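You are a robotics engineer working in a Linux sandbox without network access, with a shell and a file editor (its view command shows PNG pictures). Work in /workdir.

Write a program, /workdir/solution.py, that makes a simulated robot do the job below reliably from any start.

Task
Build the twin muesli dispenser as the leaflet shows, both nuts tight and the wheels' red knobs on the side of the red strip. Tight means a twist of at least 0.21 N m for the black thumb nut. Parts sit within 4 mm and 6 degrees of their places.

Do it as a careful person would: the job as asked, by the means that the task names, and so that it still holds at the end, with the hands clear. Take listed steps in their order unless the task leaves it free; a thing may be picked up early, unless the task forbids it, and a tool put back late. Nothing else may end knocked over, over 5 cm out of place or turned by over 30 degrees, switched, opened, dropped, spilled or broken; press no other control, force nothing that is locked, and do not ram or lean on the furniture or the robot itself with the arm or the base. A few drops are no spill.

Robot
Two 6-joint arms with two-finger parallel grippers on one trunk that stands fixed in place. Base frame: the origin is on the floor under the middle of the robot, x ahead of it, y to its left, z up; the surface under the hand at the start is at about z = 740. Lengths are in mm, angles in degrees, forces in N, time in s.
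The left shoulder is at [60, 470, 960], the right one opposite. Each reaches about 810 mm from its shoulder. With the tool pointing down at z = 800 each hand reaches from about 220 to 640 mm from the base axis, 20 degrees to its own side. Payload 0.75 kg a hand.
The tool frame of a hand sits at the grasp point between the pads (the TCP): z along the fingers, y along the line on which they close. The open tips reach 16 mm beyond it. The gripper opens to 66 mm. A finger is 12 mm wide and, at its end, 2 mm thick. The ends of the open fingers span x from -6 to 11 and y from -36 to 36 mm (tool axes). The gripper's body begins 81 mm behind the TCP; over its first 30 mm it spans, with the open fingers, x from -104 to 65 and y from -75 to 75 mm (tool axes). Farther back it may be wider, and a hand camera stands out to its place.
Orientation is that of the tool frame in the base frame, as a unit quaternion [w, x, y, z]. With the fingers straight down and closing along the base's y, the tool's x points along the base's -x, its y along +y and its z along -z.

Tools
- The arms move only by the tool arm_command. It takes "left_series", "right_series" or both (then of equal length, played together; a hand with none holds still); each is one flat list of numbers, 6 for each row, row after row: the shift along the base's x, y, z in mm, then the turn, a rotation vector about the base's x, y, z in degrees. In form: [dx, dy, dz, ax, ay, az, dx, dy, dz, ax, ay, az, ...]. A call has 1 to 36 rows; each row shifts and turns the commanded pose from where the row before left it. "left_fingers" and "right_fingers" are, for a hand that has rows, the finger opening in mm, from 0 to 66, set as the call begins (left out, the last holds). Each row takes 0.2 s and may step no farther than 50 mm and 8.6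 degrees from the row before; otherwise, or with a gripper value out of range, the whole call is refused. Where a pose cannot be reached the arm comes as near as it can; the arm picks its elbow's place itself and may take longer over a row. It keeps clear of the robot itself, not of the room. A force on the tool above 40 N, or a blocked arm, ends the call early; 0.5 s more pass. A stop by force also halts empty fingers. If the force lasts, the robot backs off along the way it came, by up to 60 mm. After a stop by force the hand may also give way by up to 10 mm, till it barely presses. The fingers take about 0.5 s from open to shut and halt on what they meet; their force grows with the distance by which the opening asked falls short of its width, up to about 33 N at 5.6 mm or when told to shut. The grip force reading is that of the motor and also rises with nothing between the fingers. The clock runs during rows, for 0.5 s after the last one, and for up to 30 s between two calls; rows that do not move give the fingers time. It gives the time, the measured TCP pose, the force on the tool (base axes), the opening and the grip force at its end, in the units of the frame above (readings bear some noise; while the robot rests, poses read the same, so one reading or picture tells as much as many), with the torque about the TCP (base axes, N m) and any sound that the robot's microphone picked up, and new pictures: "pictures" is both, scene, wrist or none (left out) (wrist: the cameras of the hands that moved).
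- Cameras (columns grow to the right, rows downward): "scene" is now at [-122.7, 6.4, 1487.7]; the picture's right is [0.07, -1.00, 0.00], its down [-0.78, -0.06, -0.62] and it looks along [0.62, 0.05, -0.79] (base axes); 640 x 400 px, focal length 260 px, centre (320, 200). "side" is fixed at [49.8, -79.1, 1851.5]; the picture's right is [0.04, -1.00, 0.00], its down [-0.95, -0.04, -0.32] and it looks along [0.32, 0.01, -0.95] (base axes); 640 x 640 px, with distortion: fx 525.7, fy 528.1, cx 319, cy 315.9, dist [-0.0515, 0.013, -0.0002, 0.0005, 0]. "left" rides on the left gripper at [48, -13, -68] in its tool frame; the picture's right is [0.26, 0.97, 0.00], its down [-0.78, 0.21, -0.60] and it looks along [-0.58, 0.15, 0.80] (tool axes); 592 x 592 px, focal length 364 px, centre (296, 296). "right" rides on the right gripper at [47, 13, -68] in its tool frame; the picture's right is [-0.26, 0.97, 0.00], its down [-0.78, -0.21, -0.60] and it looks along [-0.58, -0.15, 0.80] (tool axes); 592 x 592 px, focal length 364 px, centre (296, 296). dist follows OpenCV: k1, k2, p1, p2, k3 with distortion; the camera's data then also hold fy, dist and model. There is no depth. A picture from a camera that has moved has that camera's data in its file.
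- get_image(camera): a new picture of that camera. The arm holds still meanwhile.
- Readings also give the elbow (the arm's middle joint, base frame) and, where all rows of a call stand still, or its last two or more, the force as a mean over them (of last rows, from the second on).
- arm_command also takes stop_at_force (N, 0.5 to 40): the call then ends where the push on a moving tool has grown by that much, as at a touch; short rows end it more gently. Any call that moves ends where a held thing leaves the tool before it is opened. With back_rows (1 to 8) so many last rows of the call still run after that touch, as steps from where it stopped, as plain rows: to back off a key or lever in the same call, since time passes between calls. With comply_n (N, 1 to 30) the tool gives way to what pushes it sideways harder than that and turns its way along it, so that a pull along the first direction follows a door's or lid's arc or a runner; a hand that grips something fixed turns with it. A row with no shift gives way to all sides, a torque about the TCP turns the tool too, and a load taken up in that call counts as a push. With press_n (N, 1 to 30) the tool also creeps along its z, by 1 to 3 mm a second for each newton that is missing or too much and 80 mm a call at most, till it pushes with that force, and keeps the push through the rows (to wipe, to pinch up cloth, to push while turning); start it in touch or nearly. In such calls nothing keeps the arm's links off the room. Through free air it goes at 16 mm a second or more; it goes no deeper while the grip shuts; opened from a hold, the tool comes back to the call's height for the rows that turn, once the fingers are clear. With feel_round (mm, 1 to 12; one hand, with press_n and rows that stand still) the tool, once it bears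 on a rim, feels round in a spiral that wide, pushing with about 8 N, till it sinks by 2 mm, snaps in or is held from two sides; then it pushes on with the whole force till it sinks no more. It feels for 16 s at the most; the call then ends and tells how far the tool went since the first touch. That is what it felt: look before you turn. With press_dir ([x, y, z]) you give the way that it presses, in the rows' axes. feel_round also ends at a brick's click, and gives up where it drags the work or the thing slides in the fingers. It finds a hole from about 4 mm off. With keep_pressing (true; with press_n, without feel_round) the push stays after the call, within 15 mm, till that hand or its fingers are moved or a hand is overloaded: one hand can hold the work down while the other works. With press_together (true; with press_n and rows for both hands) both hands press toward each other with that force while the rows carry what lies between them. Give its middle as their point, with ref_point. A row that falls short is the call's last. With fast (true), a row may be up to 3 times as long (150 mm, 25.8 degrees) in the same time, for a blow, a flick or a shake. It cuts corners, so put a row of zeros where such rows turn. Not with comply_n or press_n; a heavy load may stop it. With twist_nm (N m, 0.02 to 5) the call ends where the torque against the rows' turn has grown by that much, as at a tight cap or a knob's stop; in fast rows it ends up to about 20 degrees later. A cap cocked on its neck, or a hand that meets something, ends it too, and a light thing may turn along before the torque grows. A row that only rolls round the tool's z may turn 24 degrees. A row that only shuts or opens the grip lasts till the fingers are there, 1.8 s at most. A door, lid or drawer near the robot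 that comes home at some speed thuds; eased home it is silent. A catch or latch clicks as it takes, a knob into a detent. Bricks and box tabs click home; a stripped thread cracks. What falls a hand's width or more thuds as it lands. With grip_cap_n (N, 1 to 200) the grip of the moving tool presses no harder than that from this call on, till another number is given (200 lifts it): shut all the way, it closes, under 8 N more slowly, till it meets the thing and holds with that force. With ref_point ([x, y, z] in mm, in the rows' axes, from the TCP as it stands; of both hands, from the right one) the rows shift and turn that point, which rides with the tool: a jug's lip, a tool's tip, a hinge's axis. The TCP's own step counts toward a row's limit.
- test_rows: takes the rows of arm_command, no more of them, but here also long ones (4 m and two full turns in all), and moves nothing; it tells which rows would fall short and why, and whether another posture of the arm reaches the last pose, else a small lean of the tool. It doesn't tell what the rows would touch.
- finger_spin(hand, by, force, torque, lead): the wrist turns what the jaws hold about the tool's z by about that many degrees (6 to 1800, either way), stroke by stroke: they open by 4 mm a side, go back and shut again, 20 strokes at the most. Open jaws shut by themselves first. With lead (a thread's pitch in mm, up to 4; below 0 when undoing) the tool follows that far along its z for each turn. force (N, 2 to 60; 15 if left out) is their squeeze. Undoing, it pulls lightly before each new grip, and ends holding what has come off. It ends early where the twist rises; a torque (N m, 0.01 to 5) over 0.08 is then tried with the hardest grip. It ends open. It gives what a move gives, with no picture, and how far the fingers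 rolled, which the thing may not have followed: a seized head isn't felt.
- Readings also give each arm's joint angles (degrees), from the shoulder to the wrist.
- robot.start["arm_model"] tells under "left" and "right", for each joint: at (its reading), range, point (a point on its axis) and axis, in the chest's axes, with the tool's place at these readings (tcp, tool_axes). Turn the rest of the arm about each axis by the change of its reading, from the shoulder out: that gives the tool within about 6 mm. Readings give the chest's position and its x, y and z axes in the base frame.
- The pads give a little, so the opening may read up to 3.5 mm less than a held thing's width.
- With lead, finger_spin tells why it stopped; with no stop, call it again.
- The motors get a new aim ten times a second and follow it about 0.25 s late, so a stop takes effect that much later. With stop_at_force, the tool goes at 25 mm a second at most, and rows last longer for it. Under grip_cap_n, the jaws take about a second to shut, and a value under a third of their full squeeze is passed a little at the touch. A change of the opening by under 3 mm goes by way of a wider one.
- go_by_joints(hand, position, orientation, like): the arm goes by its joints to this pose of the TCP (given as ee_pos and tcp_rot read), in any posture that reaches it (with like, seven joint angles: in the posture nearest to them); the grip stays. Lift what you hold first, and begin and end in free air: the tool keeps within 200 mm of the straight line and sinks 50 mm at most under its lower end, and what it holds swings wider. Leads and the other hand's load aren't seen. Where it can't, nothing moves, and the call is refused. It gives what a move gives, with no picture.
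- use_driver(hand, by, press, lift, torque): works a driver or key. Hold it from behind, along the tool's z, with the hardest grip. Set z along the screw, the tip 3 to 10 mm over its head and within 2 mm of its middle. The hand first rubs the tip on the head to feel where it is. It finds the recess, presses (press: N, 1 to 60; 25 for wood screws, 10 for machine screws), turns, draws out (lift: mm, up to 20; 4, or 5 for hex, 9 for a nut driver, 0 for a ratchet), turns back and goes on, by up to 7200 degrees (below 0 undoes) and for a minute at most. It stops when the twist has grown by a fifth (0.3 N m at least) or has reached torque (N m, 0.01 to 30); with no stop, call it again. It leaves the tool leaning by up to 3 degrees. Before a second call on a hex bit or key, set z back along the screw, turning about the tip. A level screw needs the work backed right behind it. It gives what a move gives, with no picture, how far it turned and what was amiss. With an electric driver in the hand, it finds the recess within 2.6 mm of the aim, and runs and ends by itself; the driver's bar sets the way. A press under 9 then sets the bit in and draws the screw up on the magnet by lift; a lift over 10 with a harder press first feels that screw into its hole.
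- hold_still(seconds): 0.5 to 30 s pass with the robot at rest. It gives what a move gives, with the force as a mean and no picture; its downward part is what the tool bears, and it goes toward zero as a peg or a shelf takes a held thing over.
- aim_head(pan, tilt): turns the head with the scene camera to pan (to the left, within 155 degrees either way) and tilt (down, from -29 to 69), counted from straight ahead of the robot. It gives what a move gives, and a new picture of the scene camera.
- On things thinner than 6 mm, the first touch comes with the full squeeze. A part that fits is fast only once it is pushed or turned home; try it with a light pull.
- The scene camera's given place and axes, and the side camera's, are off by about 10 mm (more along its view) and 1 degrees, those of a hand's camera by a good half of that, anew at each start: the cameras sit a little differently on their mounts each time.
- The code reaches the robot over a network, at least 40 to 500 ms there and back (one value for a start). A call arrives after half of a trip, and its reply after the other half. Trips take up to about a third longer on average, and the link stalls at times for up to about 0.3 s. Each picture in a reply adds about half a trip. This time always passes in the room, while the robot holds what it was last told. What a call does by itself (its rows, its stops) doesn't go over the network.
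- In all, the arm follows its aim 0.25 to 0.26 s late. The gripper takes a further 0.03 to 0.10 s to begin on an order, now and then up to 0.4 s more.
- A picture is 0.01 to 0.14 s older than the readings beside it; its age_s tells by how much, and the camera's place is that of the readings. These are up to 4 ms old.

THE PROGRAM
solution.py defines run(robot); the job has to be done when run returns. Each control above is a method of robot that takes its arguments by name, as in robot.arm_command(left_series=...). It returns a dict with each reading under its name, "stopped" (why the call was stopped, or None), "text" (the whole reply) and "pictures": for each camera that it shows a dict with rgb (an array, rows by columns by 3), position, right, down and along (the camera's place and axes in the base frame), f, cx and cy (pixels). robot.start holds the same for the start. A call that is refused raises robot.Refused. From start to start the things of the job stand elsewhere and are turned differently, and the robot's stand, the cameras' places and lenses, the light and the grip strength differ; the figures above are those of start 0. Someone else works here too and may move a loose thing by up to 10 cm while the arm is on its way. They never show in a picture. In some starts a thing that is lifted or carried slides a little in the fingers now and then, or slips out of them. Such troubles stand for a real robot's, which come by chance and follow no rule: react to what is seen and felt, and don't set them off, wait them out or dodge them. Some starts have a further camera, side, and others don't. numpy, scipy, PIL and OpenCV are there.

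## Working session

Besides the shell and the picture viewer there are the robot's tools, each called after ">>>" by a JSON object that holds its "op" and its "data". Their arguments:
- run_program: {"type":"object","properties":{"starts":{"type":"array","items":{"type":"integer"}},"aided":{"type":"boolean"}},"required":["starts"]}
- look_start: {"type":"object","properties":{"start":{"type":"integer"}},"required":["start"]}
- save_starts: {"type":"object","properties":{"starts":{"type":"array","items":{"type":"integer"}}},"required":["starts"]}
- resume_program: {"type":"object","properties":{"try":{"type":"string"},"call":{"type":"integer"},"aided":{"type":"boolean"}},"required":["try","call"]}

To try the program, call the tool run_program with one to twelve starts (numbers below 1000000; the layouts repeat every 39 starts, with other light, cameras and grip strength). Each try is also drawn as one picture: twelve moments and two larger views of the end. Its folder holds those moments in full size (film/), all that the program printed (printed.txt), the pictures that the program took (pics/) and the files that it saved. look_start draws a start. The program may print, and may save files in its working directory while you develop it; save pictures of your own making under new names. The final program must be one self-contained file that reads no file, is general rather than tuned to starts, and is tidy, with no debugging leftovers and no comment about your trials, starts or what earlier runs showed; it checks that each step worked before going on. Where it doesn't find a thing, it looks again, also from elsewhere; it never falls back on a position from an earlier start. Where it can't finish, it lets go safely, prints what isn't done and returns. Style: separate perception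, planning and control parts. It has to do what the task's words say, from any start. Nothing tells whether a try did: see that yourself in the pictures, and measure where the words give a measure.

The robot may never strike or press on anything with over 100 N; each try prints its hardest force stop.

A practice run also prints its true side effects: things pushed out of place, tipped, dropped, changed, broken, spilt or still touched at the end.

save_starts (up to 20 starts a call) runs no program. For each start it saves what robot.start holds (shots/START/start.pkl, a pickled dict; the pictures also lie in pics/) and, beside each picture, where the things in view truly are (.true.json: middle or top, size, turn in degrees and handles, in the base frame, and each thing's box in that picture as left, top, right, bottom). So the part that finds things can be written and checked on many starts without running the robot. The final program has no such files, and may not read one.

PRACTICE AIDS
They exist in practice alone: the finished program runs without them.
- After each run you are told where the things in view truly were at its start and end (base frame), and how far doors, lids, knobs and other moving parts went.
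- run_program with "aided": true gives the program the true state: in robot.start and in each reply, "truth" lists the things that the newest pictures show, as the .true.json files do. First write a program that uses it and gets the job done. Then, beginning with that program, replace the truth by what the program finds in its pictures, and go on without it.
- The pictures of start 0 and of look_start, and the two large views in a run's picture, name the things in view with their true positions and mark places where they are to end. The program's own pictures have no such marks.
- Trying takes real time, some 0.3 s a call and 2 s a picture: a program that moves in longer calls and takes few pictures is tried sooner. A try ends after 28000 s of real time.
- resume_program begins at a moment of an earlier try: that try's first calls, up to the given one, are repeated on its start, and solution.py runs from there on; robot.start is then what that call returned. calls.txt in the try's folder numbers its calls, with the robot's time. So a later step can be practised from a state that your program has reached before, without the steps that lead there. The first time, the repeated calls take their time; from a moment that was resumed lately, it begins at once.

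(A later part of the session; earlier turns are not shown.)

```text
-0.15 -0.57 -0.11  0.13] open 66.0 0.0
small left t 30.0 cmd [424.2  76.7 989.9] err [-5.1  4.1 -9.3] [1.3 1.3 0. ] F [-4.6, 4.8, -0.8] None dq [0.08 0.23 0.96 0.16 0.71 0.05] open 66.0 0.0
small left t 30.9 cmd [ 396.9   76.7 1004. ] err [  0.3  -1.8 -13.8] [ 1.2  0.9 -0.3] F [5.3, -5.4, -0.1] None dq [ 0.1   1.7  -0.18 -0.08  0.03 -0.07] open 66.0 0.0
park left t 34.4 cmd [ 330.  500. 1080.] err [ 1.8  0.5 -4.9] [ 0.1  0.6 -0.2] F [5.5, 0.0, 1.2] None dq [ 0.04  0.75  0.22 -0.2  -0.37 -0.16] open 66.0 0.1
look right t 35.9 cmd [ 350. -450. 1000.] err [-0.5  0.6  0.5] [-0.2  0.1  0.2] F [0.3, -0.7, 3.1] None dq [ 0.28  0.02 -0.12 -0.21  0.22 -0.04] open 66.0 0.0
look right t 38.5 cmd [ 400. -330.  940.] err [-2.   0.3 -2.1] [-0.1  0.3  0.1] F [0.7, 0.5, 3.4] None dq [ 0.13  0.2   0.17  0.08 -0.   -0.06] open 66.0 0.2
look right t 43.9 cmd [ 400. -250.  930.] err [-3.  -3.6 -6.5] [-0.7  0.8 -0.2] F [-5.4, -3.6, -0.8] None dq [-0.11  0.38  0.76 -0.3  -0.14  0.19] open 66.0 0.1
look right t 46.7 cmd [ 380. -150.  950.] err [-4.6 -4.2 -8.9] [-1.2  0.9  0.2] F [-4.7, -3.6, -0.4] None dq [ 0.09  0.32  1.13 -0.14  0.01 -0.12] open 66.0 0.1
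look right t 48.5 cmd [300. -50. 950.] err [-3.  -4.5 -8.3] [-0.9  0.5  0.2] F [-4.8, -7.1, -0.9] None dq [ 0.04  0.05  1.56  0.   -0.51 -0.26] open 66.0 0.0
look right t 50.5 cmd [ 430. -100.  960.] err [ -1.6  -1.9 -17.5] [-1.5  1.3 -0.1] F [6.3, 6.1, 0.1] None dq [ 0.02  1.75  0.23 -0.2   0.18  0.19] open 66.0 0.1
small right t 51.5 cmd [407.3 -97.3 958.5] err [ -0.1  -1.1 -15. ] [-1.1  0.8  0.3] F [5.5, 6.7, -1.1] None dq [-0.11  1.57  0.28  0.09 -0.4  -0.58] open 66.0 0.2
small right t 52.6 cmd [ 446.  -106.1  951.2] err [ -4.9  -4.9 -10.3] [-1.2  1.4 -0. ] F [-5.3, -4.9, -0.1] None dq [-0.    0.31  1.04  0.19  0.53 -0.15] open 66.0 0.2
small right t 53.5 cmd [ 416.5 -101.9  958.8] err [  0.4  -0.9 -15.6] [-1.3  1.1  0.2] F [6.1, 5.8, -0.4] None dq [-0.15  1.71  0.07  0.02 -0.19 -0.42] open 66.0 0.2
small right t 54.5 cmd [ 441.4 -106.8  947.4] err [-4.2 -4.1 -9. ] [-1.   1.3 -0.3] F [-5.1, -5.2, 0.2] None dq [-0.04  0.33  0.78  0.26  0.47  0.09] open 66.0 0.0
small right t 55.6 cmd [ 401.  -100.7  949.4] err [  0.5  -0.4 -15.7] [-1.4  0.6  0.3] F [6.1, 6.7, -1.9] None dq [ 0.07  1.79  0.14 -0.47 -0.51 -0.11] open 66.0 0.0
park right t 59.0 cmd [ 330. -500. 1080.] err [ 2.6  1.1 -3. ] [-0.1  0.7  0. ] F [4.7, -0.3, 1.8] None dq [ 0.34  1.05 -0.38 -0.1   0.13  0.34] open 66.0 0.0
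real 1797871305.6470473 1797871391.2694075

start 10: the program ran to its end; ended at 64 s after 29 calls; force stops 0; side effects: none; picture: runs/008_start10/film.png
truly, at the start (base frame, mm): dispenser base middle [519.0, -77.0, 801.0], turned 120.0 degrees; wooden yoke middle [348.0, -70.0, 745.0], turned -90.0 degrees; portion cup middle [499.0, 146.0, 761.0], turned -144.0 degrees; black pillar middle [285.0, 71.0, 780.0], turned 85.0 degrees; wheel chamber middle [592.0, 150.0, 777.0], turned -2.0 degrees; paddle wheel middle [396.0, 161.0, 758.0], turned 55.0 degrees; clear hopper middle [650.0, 371.0, 794.0], turned 169.0 degrees; hopper lid middle [439.0, 332.0, 756.0], turned -88.0 degrees; portion cup middle [433.0, -299.0, 761.0], turned -81.0 degrees; black pillar middle [516.0, -277.0, 780.0], turned -92.0 degrees; wheel chamber middle [527.0, -361.0, 777.0], turned 46.0 degrees; paddle wheel middle [572.0, -492.0, 758.0], turned -123.0 degrees; clear hopper middle [703.0, -369.0, 794.0], turned -139.0 degrees; hopper lid middle [323.0, -466.0, 756.0], turned -77.0 degrees; black thumb nut middle [301.0, 209.0, 748.0], turned 133.0 degrees; black thumb nut middle [327.0, -337.0, 748.0], turned -149.0 degrees
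truly, at the end (base frame, mm): dispenser base middle [519.0, -77.0, 801.0], turned 120.0 degrees; wooden yoke middle [348.0, -70.0, 745.0], turned -90.0 degrees; portion cup middle [499.0, 146.0, 761.0], turned -144.0 degrees; black pillar middle [285.0, 71.0, 780.0], turned 85.0 degrees; wheel chamber middle [592.0, 150.0, 777.0], turned -2.0 degrees; paddle wheel middle [396.0, 161.0, 758.0], turned 55.0 degrees; clear hopper middle [650.0, 371.0, 794.0], turned 169.0 degrees; hopper lid middle [439.0, 332.0, 756.0], turned -88.0 degrees; portion cup middle [433.0, -299.0, 761.0], turned -81.0 degrees; black pillar middle [516.0, -277.0, 780.0], turned -92.0 degrees; wheel chamber middle [527.0, -361.0, 777.0], turned 46.0 degrees; paddle wheel middle [572.0, -492.0, 758.0], turned -123.0 degrees; clear hopper middle [703.0, -369.0, 794.0], turned -139.0 degrees; hopper lid middle [323.0, -466.0, 756.0], turned -77.0 degrees; black thumb nut middle [301.0, 209.0, 748.0], turned 133.0 degrees; black thumb nut middle [327.0, -337.0, 748.0], turned -149.0 degrees
 0.02  1.97 -0.19 -0.27 -0.09  0.06] open 66.0 0.1
small left t 32.2 cmd [435.4  95.4 963.5] err [ -5.7   3.3 -10.6] [0.9 1.3 0.3] F [-4.1, 5.0, -0.7] None dq [0.13 0.35 1.08 0.09 0.25 0.41] open 66.0 0.1
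small left t 33.4 cmd [408.1  93.2 972.8] err [ -1.7  -1.2 -16.8] [ 1.4  1.1 -0.1] F [4.8, -6.4, -1.1] None dq [ 0.3   1.81  0.09 -0.29 -0.16  0.23] open 66.0 0.0
park left t 37.1 cmd [ 330.  500. 1080.] err [ 2.6  0.  -5.5] [ 0.   1.  -0.2] F [5.7, 0.4, 2.5] None dq [ 0.14  1.15 -0.08 -0.1  -0.07 -0.06] open 66.0 0.1
look right t 38.8 cmd [ 350. -450. 1000.] err [-0.9 -0.9 -0.1] [0.  0.1 0. ] F [-0.3, 0.2, 1.6] None dq [-0.22  0.02  0.08 -0.01  0.12 -0.24] open 66.2 0.0
look right t 41.5 cmd [ 400. -330.  940.] err [-0.9 -1.4 -1.9] [-0.1  0.7 -0.1] F [-0.9, -0.7, 2.2] None dq [-0.27  0.4  -0.13  0.38  0.4  -0.46] open 66.2 0.1
look right t 47.1 cmd [ 400. -250.  930.] err [-3.4 -3.5 -6.3] [-0.6  0.7 -0.6] F [-4.1, -2.4, 0.6] None dq [-0.11  0.28  0.96 -0.2  -0.34  0.49] open 66.2 0.0
look right t 50.1 cmd [ 380. -150.  950.] err [-2.6 -4.7 -7.6] [-1.   0.8  0.2] F [-3.6, -3.7, 0.3] None dq [-0.21  0.42  0.83 -0.04  0.21 -0.42] open 66.2 0.1
look right t 52.1 cmd [300. -50. 950.] err [-2.5 -3.  -7.9] [-0.9  0.3  0.3] F [-4.6, -6.9, -2.1] None dq [ 0.14  0.35  0.96 -0.1  -0.31 -0.16] open 66.2 0.1
look right t 54.4 cmd [ 430. -100.  960.] err [ -0.7  -1.5 -19.2] [-1.6  1.7 -0. ] F [5.7, 6.0, -0.5] None dq [-0.08  2.05 -0.07  0.2   0.38 -0.21] open 66.2 0.0
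small right t 55.5 cmd [ 398.4 -102.9  959.4] err [  1.7  -0.6 -16.1] [-1.4  0.7  0.4] F [5.1, 5.6, -0.9] None dq [-0.12  1.98 -0.03 -0.26 -0.34 -0.43] open 66.2 0.0
small right t 56.5 cmd [ 429.9 -101.4  966.1] err [-4.  -4.2 -9.9] [-0.9  1.4 -0.3] F [-4.6, -5.0, -0.1] None dq [-0.05  0.37  0.86  0.24  0.36  0.28] open 66.2 0.1
small right t 57.9 cmd [394.1 -97.6 961.1] err [  1.   -0.3 -16.9] [-1.6  1.1  0.1] F [5.2, 6.2, -1.9] None dq [-0.06  2.09 -0.21 -0.14 -0.02 -0.19] open 66.2 0.0
small right t 59.0 cmd [425.5 -93.7 972.4] err [ -3.9  -4.2 -10.3] [-1.   1.  -0.2] F [-3.3, -4.2, -0.6] None dq [ 0.05  0.28  1.15 -0.14  0.11  0.34] open 66.2 0.1
small right t 60.0 cmd [393.  -95.4 978.8] err [  1.5   0.3 -16. ] [-1.5  0.8  0.4] F [5.1, 5.3, 0.0] None dq [-0.04  1.98 -0.23 -0.14 -0.01 -0.53] open 66.2 0.1
park right t 63.7 cmd [ 330. -500. 1080.] err [ 3.2  0.6 -5.2] [0.  0.7 0. ] F [5.1, -0.1, 1.6] None dq [ 0.34  1.05  0.02 -0.1  -0.37  0.24] open 66.2 0.2
real 1797871391.678832 1797871470.4904718

start 11: the program ran to its end; ended at 64 s after 29 calls; force stops 0; side effects: none; picture: runs/008_start11/film.png
truly, at the start (base frame, mm): dispenser base middle [563.0, 50.0, 801.0], turned 92.0 degrees; wooden yoke middle [326.0, 39.0, 745.0], turned -87.0 degrees; portion cup middle [585.0, 256.0, 761.0], turned 93.0 degrees; black pillar middle [462.0, 179.0, 780.0], turned -22.0 degrees; wheel chamber middle [445.0, 443.0, 777.0], turned 101.0 degrees; paddle wheel middle [389.0, 324.0, 758.0], turned 70.0 degrees; clear hopper middle [541.0, 510.0, 794.0], turned -6.0 degrees; hopper lid middle [320.0, 504.0, 756.0], turned 99.0 degrees; portion cup middle [540.0, -167.0, 761.0], turned -87.0 degrees; black pillar middle [344.0,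 -266.0, 780.0], turned -110.0 degrees; wheel chamber middle [441.0, -229.0, 777.0], turned 98.0 degrees; paddle wheel middle [344.0, -196.0, 758.0], turned 98.0 degrees; clear hopper middle [656.0, -324.0, 794.0], turned -157.0 degrees; hopper lid middle [708.0, -158.0, 756.0], turned -114.0 degrees; black thumb nut middle [474.0, 271.0, 748.0], turned -31.0 degrees; black thumb nut middle [529.0, -277.0, 748.0], turned -155.0 degrees
truly, at the end (base frame, mm): dispenser base middle [563.0, 50.0, 801.0], turned 92.0 degrees; wooden yoke middle [326.0, 39.0, 745.0], turned -87.0 degrees; portion cup middle [585.0, 256.0, 761.0], turned 93.0 degrees; black pillar middle [462.0, 179.0, 780.0], turned -22.0 degrees; wheel chamber middle [445.0, 443.0, 777.0], turned 101.0 degrees; paddle wheel middle [389.0, 324.0, 758.0], turned 70.0 degrees; clear hopper middle [541.0, 510.0, 794.0], turned -6.0 degrees; hopper lid middle [320.0, 504.0, 756.0], turned 99.0 degrees; portion cup middle [540.0, -167.0, 761.0], turned -87.0 degrees; black pillar middle [344.0, -266.0, 780.0], turned -110.0 degrees; wheel chamber middle [441.0, -229.0, 777.0], turned 98.0 degrees; paddle wheel middle [344.0, -196.0, 758.0], turned 98.0 degrees; clear hopper middle [656.0, -324.0, 794.0], turned -157.0 degrees; hopper lid middle [708.0, -158.0, 756.0], turned -114.0 degrees; black thumb nut middle [474.0, 271.0, 748.0], turned -31.0 degrees; black thumb nut middle [529.0, -277.0, 748.0], turned -155.0 degrees
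64  0.35 -0.3  -0.24 -0.09] open 66.1 0.1
small left t 32.4 cmd [419.7 100.  955.6] err [-4.2  4.6 -9.4] [0.9 1.1 0.1] F [-3.3, 3.9, 0.3] None dq [-0.04  0.31  1.04  0.25  0.17 -0.04] open 66.1 0.2
small left t 33.7 cmd [383.3  88.2 956.4] err [  1.8   1.2 -17.6] [ 1.7  0.7 -0.2] F [4.9, -6.0, -1.2] None dq [-0.1   2.11 -0.01 -0.5  -0.26 -0.14] open 66.1 0.0
park left t 37.3 cmd [ 330.  500. 1080.] err [ 2.2 -0.7 -6.2] [-0.1  1.1 -0.2] F [4.1, 0.2, 1.3] None dq [ 0.14  1.15  0.12  0.   -0.17 -0.06] open 66.1 0.0
look right t 39.0 cmd [ 350. -450. 1000.] err [-0.3 -0.3 -0.8] [-0.   0.4 -0.1] F [1.4, -0.4, 2.6] None dq [-0.12  0.32 -0.22  0.09  0.32 -0.04] open 65.7 0.1
look right t 41.8 cmd [ 400. -330.  940.] err [-1.3 -0.4 -3.7] [-0.   0.5 -0. ] F [-0.2, -0.5, 0.4] None dq [-0.07  0.4   0.27  0.28 -0.2  -0.26] open 65.7 0.1
look right t 47.4 cmd [ 400. -250.  930.] err [-3.  -2.9 -6.9] [-0.6  0.8 -0.3] F [-5.3, -4.0, -0.7] None dq [-0.11  0.48  0.76 -0.1  -0.24  0.29] open 65.7 0.0
look right t 50.4 cmd [ 380. -150.  950.] err [-1.2 -4.3 -6.7] [-0.9  0.9 -0. ] F [-3.6, -4.8, -0.7] None dq [-0.31  0.52  0.53  0.06  0.31 -0.32] open 65.7 0.1
look right t 52.4 cmd [300. -50. 950.] err [-2.8 -3.5 -8.8] [-0.7  0.4  0.3] F [-3.0, -6.7, -1.5] None dq [ 0.04  0.15  1.46  0.   -0.81 -0.36] open 65.7 0.1
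look right t 54.6 cmd [ 430. -100.  960.] err [ -0.9  -2.1 -19.5] [-1.5  1.5 -0. ] F [5.6, 6.3, 0.0] None dq [-0.08  1.95  0.33  0.   -0.12 -0.11] open 65.7 0.0
small right t 55.9 cmd [394.8 -92.6 967.1] err [  0.2   0.3 -16.7] [-1.5  1.   0.2] F [4.8, 6.6, -0.5] None dq [ 0.06  1.93  0.01 -0.2  -0.16 -0.13] open 65.7 0.0
small right t 57.1 cmd [433.2 -95.6 972.5] err [ -4.2  -3.3 -10.8] [-1.   1.2  0.1] F [-3.5, -4.8, -1.0] None dq [-0.02  0.45  0.81  0.43  0.3  -0.31] open 65.7 0.1
small right t 58.1 cmd [401.6 -95.9 961.7] err [ -0.2  -0.3 -18.8] [-1.7  0.7  0.4] F [5.4, 5.2, -1.5] None dq [ 0.18  2.04  0.33 -0.74 -0.56  0.13] open 65.7 0.0
small right t 59.2 cmd [ 431.6 -103.3  959.7] err [ -5.2  -4.  -11.7] [-1.   1.3 -0.2] F [-4.4, -3.8, 0.0] None dq [ 0.14  0.36  1.24 -0.23 -0.02  0.67] open 65.7 0.0
small right t 60.5 cmd [394.4 -91.6 960. ] err [  0.2  -0.4 -17.8] [-1.5  1.   0.2] F [4.2, 6.1, -0.7] None dq [ 0.06  2.01  0.14 -0.31 -0.27 -0.04] open 65.7 0.0
park right t 64.3 cmd [ 330. -500. 1080.] err [ 2.4  1.5 -6.6] [-0.1  0.6  0.1] F [4.6, -0.8, 0.4] None dq [ 0.54  0.85  0.42 -0.1  -0.57  0.34] open 65.7 0.1
real 1797871346.362161 1797871431.3771102

start 13: the program ran to its end; ended at 58 s after 29 calls; force stops 0; side effects: none; picture: runs/008_start13/film.png
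truly, at the start (base frame, mm): dispenser base middle [462.0, -53.0, 801.0], turned 93.0 degrees; wooden yoke middle [345.0, -75.0, 745.0], turned -92.0 degrees; portion cup middle [368.0, 173.0, 761.0], turned -86.0 degrees; black pillar middle [289.0, 187.0, 780.0], turned 9.0 degrees; wheel chamber middle [450.0, 291.0, 777.0], turned 54.0 degrees; paddle wheel middle [461.0, 186.0, 758.0], turned 145.0 degrees; clear hopper middle [531.0, 408.0, 794.0], turned -175.0 degrees; hopper lid middle [353.0, 271.0, 756.0], turned -1.0 degrees; portion cup middle [577.0, -341.0, 761.0], turned 60.0 degrees; black pillar middle [419.0, -345.0, 780.0], turned 23.0 degrees; wheel chamber middle [316.0, -384.0, 777.0], turned 45.0 degrees; paddle wheel middle [603.0, -61.0, 758.0], turned 149.0 degrees; clear hopper middle [636.0, -486.0, 794.0], turned -100.0 degrees; hopper lid middle [435.0, -540.0, 756.0], turned 30.0 degrees; black thumb nut middle [612.0, 39.0, 748.0], turned 26.0 degrees; black thumb nut middle [432.0, -283.0, 748.0], turned 22.0 degrees
truly, at the end (base frame, mm): dispenser base middle [462.0, -53.0, 801.0], turned 93.0 degrees; wooden yoke middle [345.0, -75.0, 745.0], turned -92.0 degrees; portion cup middle [368.0, 173.0, 761.0], turned -86.0 degrees; black pillar middle [289.0, 187.0, 780.0], turned 9.0 degrees; wheel chamber middle [450.0, 291.0, 777.0], turned 54.0 degrees; paddle wheel middle [461.0, 186.0, 758.0], turned 145.0 degrees; clear hopper middle [531.0, 408.0, 794.0], turned -175.0 degrees; hopper lid middle [353.0, 271.0, 756.0], turned -1.0 degrees; portion cup middle [577.0, -341.0, 761.0], turned 60.0 degrees; black pillar middle [419.0, -345.0, 780.0], turned 23.0 degrees; wheel chamber middle [316.0, -384.0, 777.0],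 turned 45.0 degrees; paddle wheel middle [603.0, -61.0, 758.0], turned 149.0 degrees; clear hopper middle [636.0, -486.0, 794.0], turned -100.0 degrees; hopper lid middle [435.0, -540.0, 756.0], turned 30.0 degrees; black thumb nut middle [612.0, 39.0, 748.0], turned 26.0 degrees; black thumb nut middle [432.0, -283.0, 748.0], turned 22.0 degrees
one dq [ 0.45  1.98 -0.46 -0.42  0.25  0.44] open 66.0 0.1
small left t 29.4 cmd [425.6 109.6 940.7] err [-6.8  2.7 -7.2] [1.  1.5 0.3] F [-3.6, 4.1, -0.1] None dq [0.3  0.22 0.6  0.07 0.96 0.58] open 66.0 0.0
small left t 30.3 cmd [394.7 110.  948.2] err [  0.  -0. -15.] [1.3 1.  0. ] F [4.4, -4.2, -0.9] None dq [ 0.05  1.79 -0.06 -0.27 -0.14  0.12] open 66.0 0.2
park left t 33.6 cmd [ 330.  500. 1080.] err [ 3.1 -0.4 -7.9] [-0.1  0.9 -0.2] F [3.6, 0.5, 2.2] None dq [ 0.14  1.15  0.42  0.   -0.67 -0.06] open 66.0 0.0
look right t 35.1 cmd [ 350. -450. 1000.] err [ 0.5  0.3 -1. ] [-0.   0.3 -0.1] F [0.7, 0.6, 1.8] None dq [ 0.08  0.52 -0.42 -0.01  0.32  0.06] open 66.2 0.0
look right t 37.7 cmd [ 400. -330.  940.] err [-0.5  0.  -2.2] [0.3 0.4 0.1] F [1.0, 0.1, 2.4] None dq [-0.17  0.3   0.07  0.48 -0.2  -0.46] open 66.2 0.1
look right t 43.1 cmd [ 400. -250.  930.] err [-3.2 -3.9 -7. ] [-0.6  0.8 -0.2] F [-4.9, -2.9, -0.8] None dq [-0.21  0.38  0.86 -0.1  -0.34 -0.01] open 66.2 0.1
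look right t 45.9 cmd [ 380. -150.  950.] err [-3.9 -3.  -7.7] [-1.   1.   0.2] F [-4.1, -4.4, -0.2] None dq [-0.01  0.52  0.73  0.16  0.21 -0.32] open 66.2 0.0
look right t 47.8 cmd [300. -50. 950.] err [-4.3 -3.4 -9.1] [-0.8  0.4  0.2] F [-3.9, -7.2, -1.3] None dq [ 0.24  0.15  1.66  0.   -0.71  0.04] open 66.2 0.1
look right t 49.7 cmd [ 430. -100.  960.] err [ -1.8  -1.2 -19.7] [-1.5  1.5 -0.1] F [5.8, 6.2, -0.4] None dq [ 0.02  1.95  0.43  0.   -0.22  0.19] open 66.2 0.0
small right t 50.7 cmd [ 401.  -100.   957.7] err [  2.    1.2 -17.2] [-1.5  0.6  0.4] F [4.9, 5.6, -1.2] None dq [ 0.07  2.28 -0.45 -0.5  -0.26 -0.12] open 66.2 0.0
small right t 51.7 cmd [429.6 -98.3 967.6] err [ -1.9  -2.8 -11.4] [-0.9  1.4  0.1] F [-4.6, -4.4, -0.2] None dq [-0.27  0.88  0.4   0.79  0.44 -0.72] open 66.2 0.1
small right t 52.6 cmd [399.  -95.9 963.3] err [  1.5   2.4 -17.8] [-1.5  0.9  0.4] F [5.0, 6.0, -1.6] None dq [ 0.11  2.44 -0.54 -0.03 -0.18 -0.56] open 66.2 0.0
small right t 53.5 cmd [433.1 -99.6 960.8] err [ -4.4  -1.3 -12.1] [-0.9  1.1 -0.2] F [-4.1, -4.9, -0.5] None dq [ 0.32  0.81  0.74  0.03 -0.01  0.46] open 66.2 0.0
small right t 54.4 cmd [404.  -97.3 964.1] err [  0.9   3.  -18.9] [-1.5  0.8  0.3] F [5.2, 5.7, -0.6] None dq [ 0.3   2.48 -0.43 -0.69 -0.5   0.47] open 66.2 0.0
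park right t 57.9 cmd [ 330. -500. 1080.] err [ 1.   0.9 -5.1] [0.  0.8 0. ] F [5.5, -0.5, 1.9] None dq [ 0.24  0.75  0.22  0.   -0.17  0.14] open 66.2 0.1
real 1797871391.3003452 1797871464.4416628

start 14: the program ran to its end; ended at 63 s after 29 calls; force stops 0; side effects: none; picture: runs/008_start14/film.png
truly, at the start (base frame, mm): dispenser base middle [523.0, -15.0, 801.0], turned 88.0 degrees; wooden yoke middle [388.0, -115.0, 745.0], turned -97.0 degrees; portion cup middle [406.0, 170.0, 761.0], turned -153.0 degrees; black pillar middle [336.0, 270.0, 780.0], turned 106.0 degrees; wheel chamber middle [528.0, 268.0, 777.0], turned -150.0 degrees; paddle wheel middle [639.0, 181.0, 758.0], turned -10.0 degrees; clear hopper middle [694.0, 468.0, 794.0], turned -174.0 degrees; hopper lid middle [570.0, 369.0, 756.0], turned -97.0 degrees; portion cup middle [389.0, -456.0, 761.0], turned 18.0 degrees; black pillar middle [542.0, -509.0, 780.0], turned 19.0 degrees; wheel chamber middle [640.0, -191.0, 777.0], turned -160.0 degrees; paddle wheel middle [356.0, -345.0, 758.0], turned -4.0 degrees; clear hopper middle [596.0, -394.0, 794.0], turned 151.0 degrees; hopper lid middle [467.0, -356.0, 756.0], turned 101.0 degrees; black thumb nut middle [404.0, 244.0, 748.0], turned 17.0 degrees; black thumb nut middle [637.0, -74.0, 748.0], turned 92.0 degrees
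truly, at the end (base frame, mm): dispenser base middle [523.0, -15.0, 801.0], turned 88.0 degrees; wooden yoke middle [388.0, -115.0, 745.0], turned -97.0 degrees; portion cup middle [406.0, 170.0, 761.0], turned -153.0 degrees; black pillar middle [336.0, 270.0, 780.0], turned 106.0 degrees; wheel chamber middle [528.0, 268.0, 777.0], turned -150.0 degrees; paddle wheel middle [639.0, 181.0, 758.0], turned -10.0 degrees; clear hopper middle [694.0, 468.0, 794.0], turned -174.0 degrees; hopper lid middle [570.0, 369.0, 756.0], turned -97.0 degrees; portion cup middle [389.0, -456.0, 761.0], turned 18.0 degrees; black pillar middle [542.0, -509.0, 780.0], turned 19.0 degrees; wheel chamber middle [640.0, -191.0, 777.0], turned -160.0 degrees; paddle wheel middle [356.0, -345.0, 758.0], turned -4.0 degrees; clear hopper middle [596.0, -394.0, 794.0], turned 151.0 degrees; hopper lid middle [467.0, -356.0, 756.0], turned 101.0 degrees; black thumb nut middle [404.0, 244.0, 748.0], turned 17.0 degrees; black thumb nut middle [637.0, -74.0, 748.0], turned 92.0 degrees
.3  -0.36  0.19] open 66.0 0.0
small left t 31.4 cmd [430.6  91.1 979. ] err [ -3.6   4.8 -10.5] [ 1.   1.1 -0. ] F [-4.5, 4.3, -0.8] None dq [-0.2   0.35  1.03  0.35  0.25 -0.52] open 66.0 0.0
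small left t 32.6 cmd [393.3  85.1 977.1] err [  1.    1.6 -16.5] [1.3 1.1 0.1] F [4.1, -6.2, -1.6] None dq [-0.16  1.66  0.27 -0.11 -0.29 -0.1 ] open 66.0 0.1
park left t 36.2 cmd [ 330.  500. 1080.] err [ 0.8 -0.8 -4. ] [-0.1  0.6  0. ] F [4.1, -0.2, 1.6] None dq [ 0.24  0.55  0.12  0.   -0.07  0.14] open 66.0 0.0
look right t 37.8 cmd [ 350. -450. 1000.] err [-0.6 -0.6 -0.8] [-0.1  0.3  0.4] F [-0.5, 0.1, 2.2] None dq [-0.02  0.12 -0.02 -0.11  0.12 -0.24] open 66.2 0.0
look right t 40.7 cmd [ 400. -330.  940.] err [-2.3 -1.1 -1.1] [-0.   0.5  0.2] F [-1.2, -0.4, 4.0] None dq [-0.07 -0.    0.17  0.28  0.3  -0.46] open 66.2 0.0
look right t 46.2 cmd [ 400. -250.  930.] err [-2.9 -3.5 -5.7] [-0.7  0.8 -0.3] F [-4.5, -3.6, -1.2] None dq [-0.11  0.28  0.76 -0.3  -0.14  0.39] open 66.2 0.1
look right t 49.2 cmd [ 380. -150.  950.] err [-3.6 -4.4 -8.2] [-0.8  0.9  0.2] F [-2.4, -4.0, -0.5] None dq [-0.11  0.32  1.13  0.16 -0.09 -0.42] open 66.2 0.1
look right t 51.2 cmd [300. -50. 950.] err [-1.7 -3.3 -7.5] [-1.1  0.4  0.2] F [-4.2, -8.2, -1.8] None dq [ 0.04  0.45  0.76 -0.2  -0.01 -0.16] open 66.2 0.1
look right t 53.3 cmd [ 430. -100.  960.] err [ -0.1  -0.4 -16.6] [-1.5  1.8 -0.2] F [6.9, 6.6, -0.6] None dq [-0.08  2.05 -0.57  0.2   0.78 -0.11] open 66.2 0.0
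small right t 54.7 cmd [389.9 -96.4 964.8] err [  2.3  -0.5 -15.2] [-1.4  1.   0. ] F [5.6, 5.3, -0.2] None dq [-0.22  1.96 -0.38 -0.09  0.18 -0.25] open 66.2 0.2
small right t 55.7 cmd [ 423.3 -103.4  959.5] err [-4.1 -5.  -9.8] [-0.9  1.5 -0.4] F [-4.0, -5.3, -0.4] None dq [-0.11  0.4   0.87  0.39  0.55  0.02] open 66.2 0.1
small right t 56.9 cmd [ 387.8 -104.5  960. ] err [  1.2   0.2 -14.7] [-1.6  0.7  0.1] F [5.8, 5.3, -1.4] None dq [ 0.04  2.04 -0.32 -0.56  0.02  0.05] open 66.2 0.0
small right t 58.1 cmd [ 426.3 -108.9  959.5] err [ -5.1  -4.3 -10. ] [-1.   1.4 -0.1] F [-4.7, -4.2, -0.2] None dq [-0.02  0.3   1.05  0.35  0.37 -0.05] open 66.2 0.1
small right t 59.1 cmd [ 396.2 -103.8  959.7] err [ -0.1  -0.5 -16.7] [-1.5  0.9  0.2] F [6.4, 6.6, -1.2] None dq [ 0.03  1.93  0.08 -0.31 -0.22 -0.02] open 66.2 0.1
park right t 62.5 cmd [ 330. -500. 1080.] err [ 2.2 -0.2 -4.4] [0.1 1.  0. ] F [6.3, -0.8, 1.8] None dq [-0.06  1.15 -0.18  0.    0.13 -0.06] open 66.2 0.1
real 1797871306.1570754 1797871392.9095182

start 18: the program ran to its end; ended at 70 s after 29 calls; force stops 0; side effects: none; picture: runs/008_start18/film.png
truly, at the start (base frame, mm): dispenser base middle [509.0, 138.0, 801.0], turned -88.0 degrees; wooden yoke middle [367.0, 101.0, 745.0], turned -86.0 degrees; portion cup middle [634.0, 498.0, 761.0], turned 102.0 degrees; black pillar middle [688.0, 327.0, 780.0], turned -37.0 degrees; wheel chamber middle [547.0, 418.0, 777.0], turned 159.0 degrees; paddle wheel middle [467.0, 422.0, 758.0], turned 6.0 degrees; clear hopper middle [648.0, 182.0, 794.0], turned 76.0 degrees; hopper lid middle [415.0, 573.0, 756.0], turned 25.0 degrees; portion cup middle [665.0, -63.0, 761.0], turned -110.0 degrees; black pillar middle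 [649.0, -143.0, 780.0], turned -101.0 degrees; wheel chamber middle [561.0, -150.0, 777.0], turned 8.0 degrees; paddle wheel middle [388.0, -250.0, 758.0], turned -57.0 degrees; clear hopper middle [539.0, -348.0, 794.0], turned 12.0 degrees; hopper lid middle [419.0, -389.0, 756.0], turned 91.0 degrees; black thumb nut middle [618.0, 66.0, 748.0], turned -179.0 degrees; black thumb nut middle [580.0, -219.0, 748.0], turned -64.0 degrees
truly, at the end (base frame, mm): dispenser base middle [509.0, 138.0, 801.0], turned -88.0 degrees; wooden yoke middle [367.0, 101.0, 745.0], turned -86.0 degrees; portion cup middle [634.0, 498.0, 761.0], turned 102.0 degrees; black pillar middle [688.0, 327.0, 780.0], turned -37.0 degrees; wheel chamber middle [547.0, 418.0, 777.0], turned 159.0 degrees; paddle wheel middle [467.0, 422.0, 758.0], turned 6.0 degrees; clear hopper middle [648.0, 182.0, 794.0], turned 76.0 degrees; hopper lid middle [415.0, 573.0, 756.0], turned 25.0 degrees; portion cup middle [665.0, -63.0, 761.0], turned -110.0 degrees; black pillar middle [649.0, -143.0, 780.0], turned -101.0 degrees; wheel chamber middle [561.0, -150.0, 777.0], turned 8.0 degrees; paddle wheel middle [388.0, -250.0, 758.0], turned -57.0 degrees; clear hopper middle [539.0, -348.0, 794.0], turned 12.0 degrees; hopper lid middle [419.0, -389.0, 756.0], turned 91.0 degrees; black thumb nut middle [618.0, 66.0, 748.0], turned -179.0 degrees; black thumb nut middle [580.0, -219.0, 748.0], turned -64.0 degrees
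.3] None dq [ 0.07  2.25 -0.54 -0.24  0.08 -0.09] open 66.2 0.1
small left t 35.3 cmd [437.7 109.1 961.4] err [-3.8  2.4 -9.5] [1.  1.3 0.1] F [-3.9, 3.6, 1.2] None dq [ 0.01  0.6   0.43  0.36  0.7  -0.05] open 66.2 0.0
small left t 36.5 cmd [407.3 106.5 964.7] err [  1.8  -1.2 -16.7] [ 1.6  0.7 -0.2] F [4.0, -4.7, -1.6] None dq [ 0.09  2.25 -0.4  -0.59 -0.17  0.11] open 66.2 0.1
park left t 40.1 cmd [ 330.  500. 1080.] err [ 3.8  0.1 -5.9] [0.  0.9 0.1] F [6.0, 1.7, 1.6] None dq [ 0.14  1.35 -0.18 -0.1  -0.27  0.14] open 66.2 0.1
look right t 41.9 cmd [ 350. -450. 1000.] err [-0.8 -1.4  0.9] [-0.3  0.4  0.1] F [1.1, -0.8, 2.3] None dq [-0.02  0.22 -0.42 -0.31  0.62 -0.14] open 66.1 0.1
look right t 44.9 cmd [ 400. -330.  940.] err [-2.5 -1.5 -1.4] [0.1 0.6 0.1] F [0.5, 0.4, 2.3] None dq [-0.17 -0.1   0.37  0.38  0.1  -0.56] open 66.1 0.0
look right t 50.8 cmd [ 400. -250.  930.] err [-2.8 -3.9 -6.5] [-0.8  0.7 -0.3] F [-5.3, -3.2, -0.3] None dq [-0.11  0.28  0.86 -0.3  -0.24  0.29] open 66.1 0.0
look right t 54.0 cmd [ 380. -150.  950.] err [-3.1 -4.4 -7.2] [-1.1  1.   0.2] F [-3.9, -4.9, 0.3] None dq [-0.11  0.42  0.63 -0.04  0.51 -0.32] open 66.1 0.1
look right t 56.3 cmd [300. -50. 950.] err [-0.2 -1.9 -7.1] [-1.1  0.5  0.3] F [-3.9, -7.2, -1.5] None dq [-0.06  0.95 -0.04 -0.1   0.39 -0.46] open 66.1 0.0
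look right t 58.7 cmd [ 430. -100.  960.] err [ -0.6  -1.2 -16.7] [-1.5  1.6 -0.2] F [5.8, 5.9, -1.4] None dq [-0.08  1.95 -0.17  0.2   0.48 -0.11] open 66.1 0.1
small right t 60.1 cmd [397.5 -90.  966.2] err [  1.1  -1.3 -16.3] [-1.2  0.8  0.1] F [4.8, 6.3, -1.1] None dq [-0.15  1.69  0.34  0.01 -0.55 -0.29] open 66.1 0.0
small right t 61.7 cmd [435.4 -96.7 973.4] err [ -3.4  -3.3 -11.1] [-1.2  1.3 -0.2] F [-4.3, -4.4, 0.8] None dq [ 0.05  0.68  0.73 -0.06  0.46  0.24] open 66.1 0.1
small right t 63.0 cmd [402.2 -91.8 979.8] err [  1.8   0.8 -17.2] [-1.4  0.7  0.3] F [4.8, 5.2, -0.1] None dq [ 0.02  2.08 -0.05 -0.3  -0.47 -0.21] open 66.1 0.1
small right t 64.2 cmd [432.7 -89.8 986.5] err [ -4.7  -3.7 -11.3] [-1.   1.4 -0.2] F [-4.3, -4.2, -0.3] None dq [0.05 0.31 1.13 0.08 0.27 0.26] open 66.1 0.0
small right t 65.7 cmd [397.4 -83.  993.4] err [  1.9   0.1 -15.4] [-1.3  0.6  0.1] F [4.9, 6.3, -1.3] None dq [-0.08  1.8  -0.   -0.39 -0.2  -0.01] open 66.1 0.1
park right t 69.5 cmd [ 330. -500. 1080.] err [ 2.9 -0.1 -6.4] [0.1 0.9 0. ] F [4.9, -0.4, 1.6] None dq [ 0.04  1.15  0.12  0.   -0.37  0.04] open 66.1 0.2
real 1797871305.94778 1797871399.649159

start 21: the program ran to its end; ended at 60 s after 29 calls; force stops 0; side effects: none; picture: runs/008_start21/film.png
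truly, at the start (base frame, mm): dispenser base middle [376.0, 105.0, 801.0], turned -97.0 degrees; wooden yoke middle [221.0, 98.0, 745.0], turned -93.0 degrees; portion cup middle [374.0, 350.0, 761.0], turned -100.0 degrees; black pillar middle [602.0, 489.0, 780.0], turned -164.0 degrees; wheel chamber middle [536.0, 150.0, 777.0], turned 72.0 degrees; paddle wheel middle [219.0, 318.0, 758.0], turned -59.0 degrees; clear hopper middle [511.0, 355.0, 794.0], turned -139.0 degrees; hopper lid middle [402.0, 532.0, 756.0], turned 148.0 degrees; portion cup middle [290.0, -341.0, 761.0], turned 81.0 degrees; black pillar middle [499.0, -24.0, 780.0], turned -121.0 degrees; wheel chamber middle [448.0, -120.0, 777.0], turned -31.0 degrees; paddle wheel middle [335.0, -249.0, 758.0], turned -73.0 degrees; clear hopper middle [531.0, -246.0, 794.0], turned -74.0 degrees; hopper lid middle [313.0, -454.0, 756.0], turned -108.0 degrees; black thumb nut middle [265.0, 422.0, 748.0], turned 71.0 degrees; black thumb nut middle [274.0, -155.0, 748.0], turned 21.0 degrees
truly, at the end (base frame, mm): dispenser base middle [376.0, 105.0, 801.0], turned -97.0 degrees; wooden yoke middle [221.0, 98.0, 745.0], turned -93.0 degrees; portion cup middle [374.0, 350.0, 761.0], turned -100.0 degrees; black pillar middle [602.0, 489.0, 780.0], turned -164.0 degrees; wheel chamber middle [536.0, 150.0, 777.0], turned 72.0 degrees; paddle wheel middle [219.0, 318.0, 758.0], turned -59.0 degrees; clear hopper middle [511.0, 355.0, 794.0], turned -139.0 degrees; hopper lid middle [402.0, 532.0, 756.0], turned 148.0 degrees; portion cup middle [290.0, -341.0, 761.0], turned 81.0 degrees; black pillar middle [499.0, -24.0, 780.0], turned -121.0 degrees; wheel chamber middle [448.0,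 -120.0, 777.0], turned -31.0 degrees; paddle wheel middle [335.0, -249.0, 758.0], turned -73.0 degrees; clear hopper middle [531.0, -246.0, 794.0], turned -74.0 degrees; hopper lid middle [313.0, -454.0, 756.0], turned -108.0 degrees; black thumb nut middle [265.0, 422.0, 748.0], turned 71.0 degrees; black thumb nut middle [274.0, -155.0, 748.0], turned 21.0 degrees
0.14  2.35 -0.34 -0.25 -0.41 -0.17] open 66.0 0.1
small left t 28.9 cmd [414.1  96.4 966.7] err [ -4.1   4.5 -14.5] [1.1 1.3 0.4] F [-3.5, 5.0, -0.3] None dq [-0.04  0.69  1.36  0.01 -0.27  0.44] open 66.0 0.1
small left t 30.0 cmd [378.2  96.5 971.3] err [  2.7  -1.3 -18.7] [1.4 0.7 0.2] F [5.0, -5.7, -0.5] None dq [-0.03  2.44 -0.17 -0.41 -0.7   0.19] open 66.0 0.1
park left t 33.6 cmd [ 330.  500. 1080.] err [ 3.  -2.9 -7.3] [0.  0.9 0.2] F [5.3, -0.3, 3.2] None dq [ 0.74  1.15  0.32 -0.1  -0.57  0.94] open 66.0 0.0
look right t 35.2 cmd [ 350. -450. 1000.] err [-0.4 -2.  -0.1] [-0.2  0.1 -0.1] F [0.4, 0.2, 3.2] None dq [-0.22  0.12 -0.12 -0.21  0.12 -0.14] open 65.9 0.2
look right t 38.0 cmd [ 400. -330.  940.] err [-1.4 -0.4 -1.9] [-0.1  0.8  0.3] F [-1.1, -1.0, 2.2] None dq [-0.07  0.4  -0.13  0.28  0.4  -0.56] open 65.9 0.1
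look right t 43.5 cmd [ 400. -250.  930.] err [-2.6 -3.5 -5.9] [-0.6  0.8 -0.3] F [-4.9, -3.6, -0.6] None dq [-0.21  0.38  0.66 -0.2   0.06  0.19] open 65.9 0.1
look right t 46.4 cmd [ 380. -150.  950.] err [-4.1 -3.8 -8.2] [-0.9  1.1  0. ] F [-3.5, -3.4, 0.0] None dq [-0.01  0.42  0.93  0.16  0.11 -0.12] open 65.9 0.1
look right t 48.3 cmd [300. -50. 950.] err [-2.6 -2.5 -9.9] [-1.   0.5  0.1] F [-4.4, -7.2, -1.0] None dq [ 0.14  0.55  0.96  0.   -0.41 -0.06] open 65.9 0.0
look right t 50.5 cmd [ 430. -100.  960.] err [ -1.5  -0.9 -15.9] [-1.8  1.4 -0.1] F [6.0, 5.9, -0.7] None dq [ 0.12  1.75 -0.17 -0.3   0.68  0.29] open 65.9 0.0
small right t 51.8 cmd [391.6 -87.3 960.7] err [  0.    0.5 -14.4] [-1.2  1.   0. ] F [5.0, 5.1, -1.7] None dq [ 0.06  1.83 -0.29 -0.16  0.04  0.18] open 65.9 0.1
small right t 53.0 cmd [427.9 -90.1 959.9] err [ -4.6  -2.7 -10.2] [-1.1  1.4 -0.4] F [-4.2, -4.8, -0.6] None dq [ 0.25  0.52  0.53 -0.02  0.82  0.52] open 65.9 0.0
small right t 54.1 cmd [393.7 -84.5 953.2] err [ -1.8   0.2 -16.9] [-1.4  0.9 -0.1] F [5.5, 5.7, -1.6] None dq [ 0.31  1.78  0.27 -0.42 -0.35  0.49] open 65.9 0.0
small right t 55.2 cmd [425.3 -91.1 955.4] err [ -4.6  -6.  -11.3] [-1.   1.5 -0.3] F [-3.7, -5.2, 0.1] None dq [-0.25  0.28  1.33  0.56  0.13 -0.1 ] open 65.9 0.0
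small right t 56.4 cmd [389.1 -82.4 953.7] err [ -0.2  -2.  -17.7] [-1.6  0.9  0.2] F [5.2, 6.1, -1.7] None dq [-0.03  1.68  0.59 -0.36 -0.52 -0.13] open 65.9 0.1
park right t 60.0 cmd [ 330. -500. 1080.] err [ 0.4  0.9 -5. ] [0.  0.6 0. ] F [4.3, -1.3, 2.0] None dq [ 0.24  0.55  0.52 -0.1  -0.27  0.14] open 65.9 0.0
real 1797871348.876093 1797871430.0137348

start 24: the program ran to its end; ended at 60 s after 29 calls; force stops 0; side effects: none; picture: runs/008_start24/film.png
truly, at the start (base frame, mm): dispenser base middle [469.0, 55.0, 801.0], turned 62.0 degrees; wooden yoke middle [270.0, 27.0, 745.0], turned -95.0 degrees; portion cup middle [444.0, 317.0, 761.0], turned 169.0 degrees; black pillar middle [635.0, 485.0, 780.0], turned 132.0 degrees; wheel chamber middle [289.0, 488.0, 777.0], turned 178.0 degrees; paddle wheel middle [412.0, 442.0, 758.0], turned 4.0 degrees; clear hopper middle [543.0, 397.0, 794.0], turned -106.0 degrees; hopper lid middle [274.0, 288.0, 756.0], turned -85.0 degrees; portion cup middle [597.0, -243.0, 761.0], turned 52.0 degrees; black pillar middle [283.0, -226.0, 780.0], turned 175.0 degrees; wheel chamber middle [460.0, -201.0, 777.0], turned -163.0 degrees; paddle wheel middle [360.0, -202.0, 758.0], turned -95.0 degrees; clear hopper middle [633.0, -372.0, 794.0], turned 101.0 degrees; hopper lid middle [336.0, -400.0, 756.0], turned 28.0 degrees; black thumb nut middle [406.0, 535.0, 748.0], turned -89.0 degrees; black thumb nut middle [344.0, -280.0, 748.0], turned -126.0 degrees
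truly, at the end (base frame, mm): dispenser base middle [469.0, 55.0, 801.0], turned 62.0 degrees; wooden yoke middle [270.0, 27.0, 745.0], turned -95.0 degrees; portion cup middle [444.0, 317.0, 761.0], turned 169.0 degrees; black pillar middle [635.0, 485.0, 780.0], turned 132.0 degrees; wheel chamber middle [289.0, 488.0, 777.0], turned 178.0 degrees; paddle wheel middle [412.0, 442.0, 758.0], turned 4.0 degrees; clear hopper middle [543.0, 397.0, 794.0], turned -106.0 degrees; hopper lid middle [274.0, 288.0, 756.0], turned -85.0 degrees; portion cup middle [597.0, -243.0, 761.0], turned 52.0 degrees; black pillar middle [283.0, -226.0, 780.0], turned 175.0 degrees; wheel chamber middle [460.0, -201.0, 777.0], turned -163.0 degrees; paddle wheel middle [360.0, -202.0, 758.0], turned -95.0 degrees; clear hopper middle [633.0, -372.0, 794.0], turned 101.0 degrees; hopper lid middle [336.0, -400.0, 756.0], turned 28.0 degrees; black thumb nut middle [406.0, 535.0, 748.0], turned -89.0 degrees; black thumb nut middle [344.0, -280.0, 748.0], turned -126.0 degrees
  0.55 -0.12 -0.85 -0.48] open 65.9 0.1
small left t 29.5 cmd [424.9  94.2 975.1] err [ -3.9   3.5 -10.7] [0.7 1.1 0.5] F [-3.6, 4.2, 0.6] None dq [ 0.07  0.36  1.23 -0.02 -0.26  0.47] open 65.9 0.2
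small left t 30.4 cmd [393.7  89.6 973.2] err [ -0.4  -1.8 -17.9] [ 1.4  0.8 -0.2] F [4.2, -5.6, -1.4] None dq [ 0.32  2.1  -0.03 -0.45 -0.38  0.2 ] open 65.9 0.1
park left t 33.9 cmd [ 330.  500. 1080.] err [ 2.3 -0.7 -5.6] [-0.1  0.9 -0.1] F [5.7, 0.3, 1.4] None dq [ 0.24  1.05  0.12  0.   -0.17  0.04] open 65.9 0.0
look right t 35.4 cmd [ 350. -450. 1000.] err [ 0.5  1.5 -0.7] [-0.1  0.4  0.4] F [-0.2, -0.3, 2.7] None dq [ 0.28  0.42 -0.32 -0.01  0.32 -0.04] open 66.3 0.1
look right t 38.0 cmd [ 400. -330.  940.] err [-1.4 -1.1 -3.4] [-0.1  0.9  0.2] F [-1.5, -0.1, 1.1] None dq [-0.27  0.5  -0.03  0.48  0.3  -0.66] open 66.3 0.1
look right t 43.4 cmd [ 400. -250.  930.] err [-3.1 -3.1 -6.4] [-0.6  0.8 -0.5] F [-3.6, -1.6, -0.3] None dq [-0.11  0.38  0.76 -0.1  -0.24  0.39] open 66.3 0.1
look right t 46.3 cmd [ 380. -150.  950.] err [-2.5 -2.9 -7.1] [-1.1  0.9  0.2] F [-4.1, -5.0, -0.3] None dq [-0.01  0.62  0.33  0.06  0.41 -0.32] open 66.3 0.2
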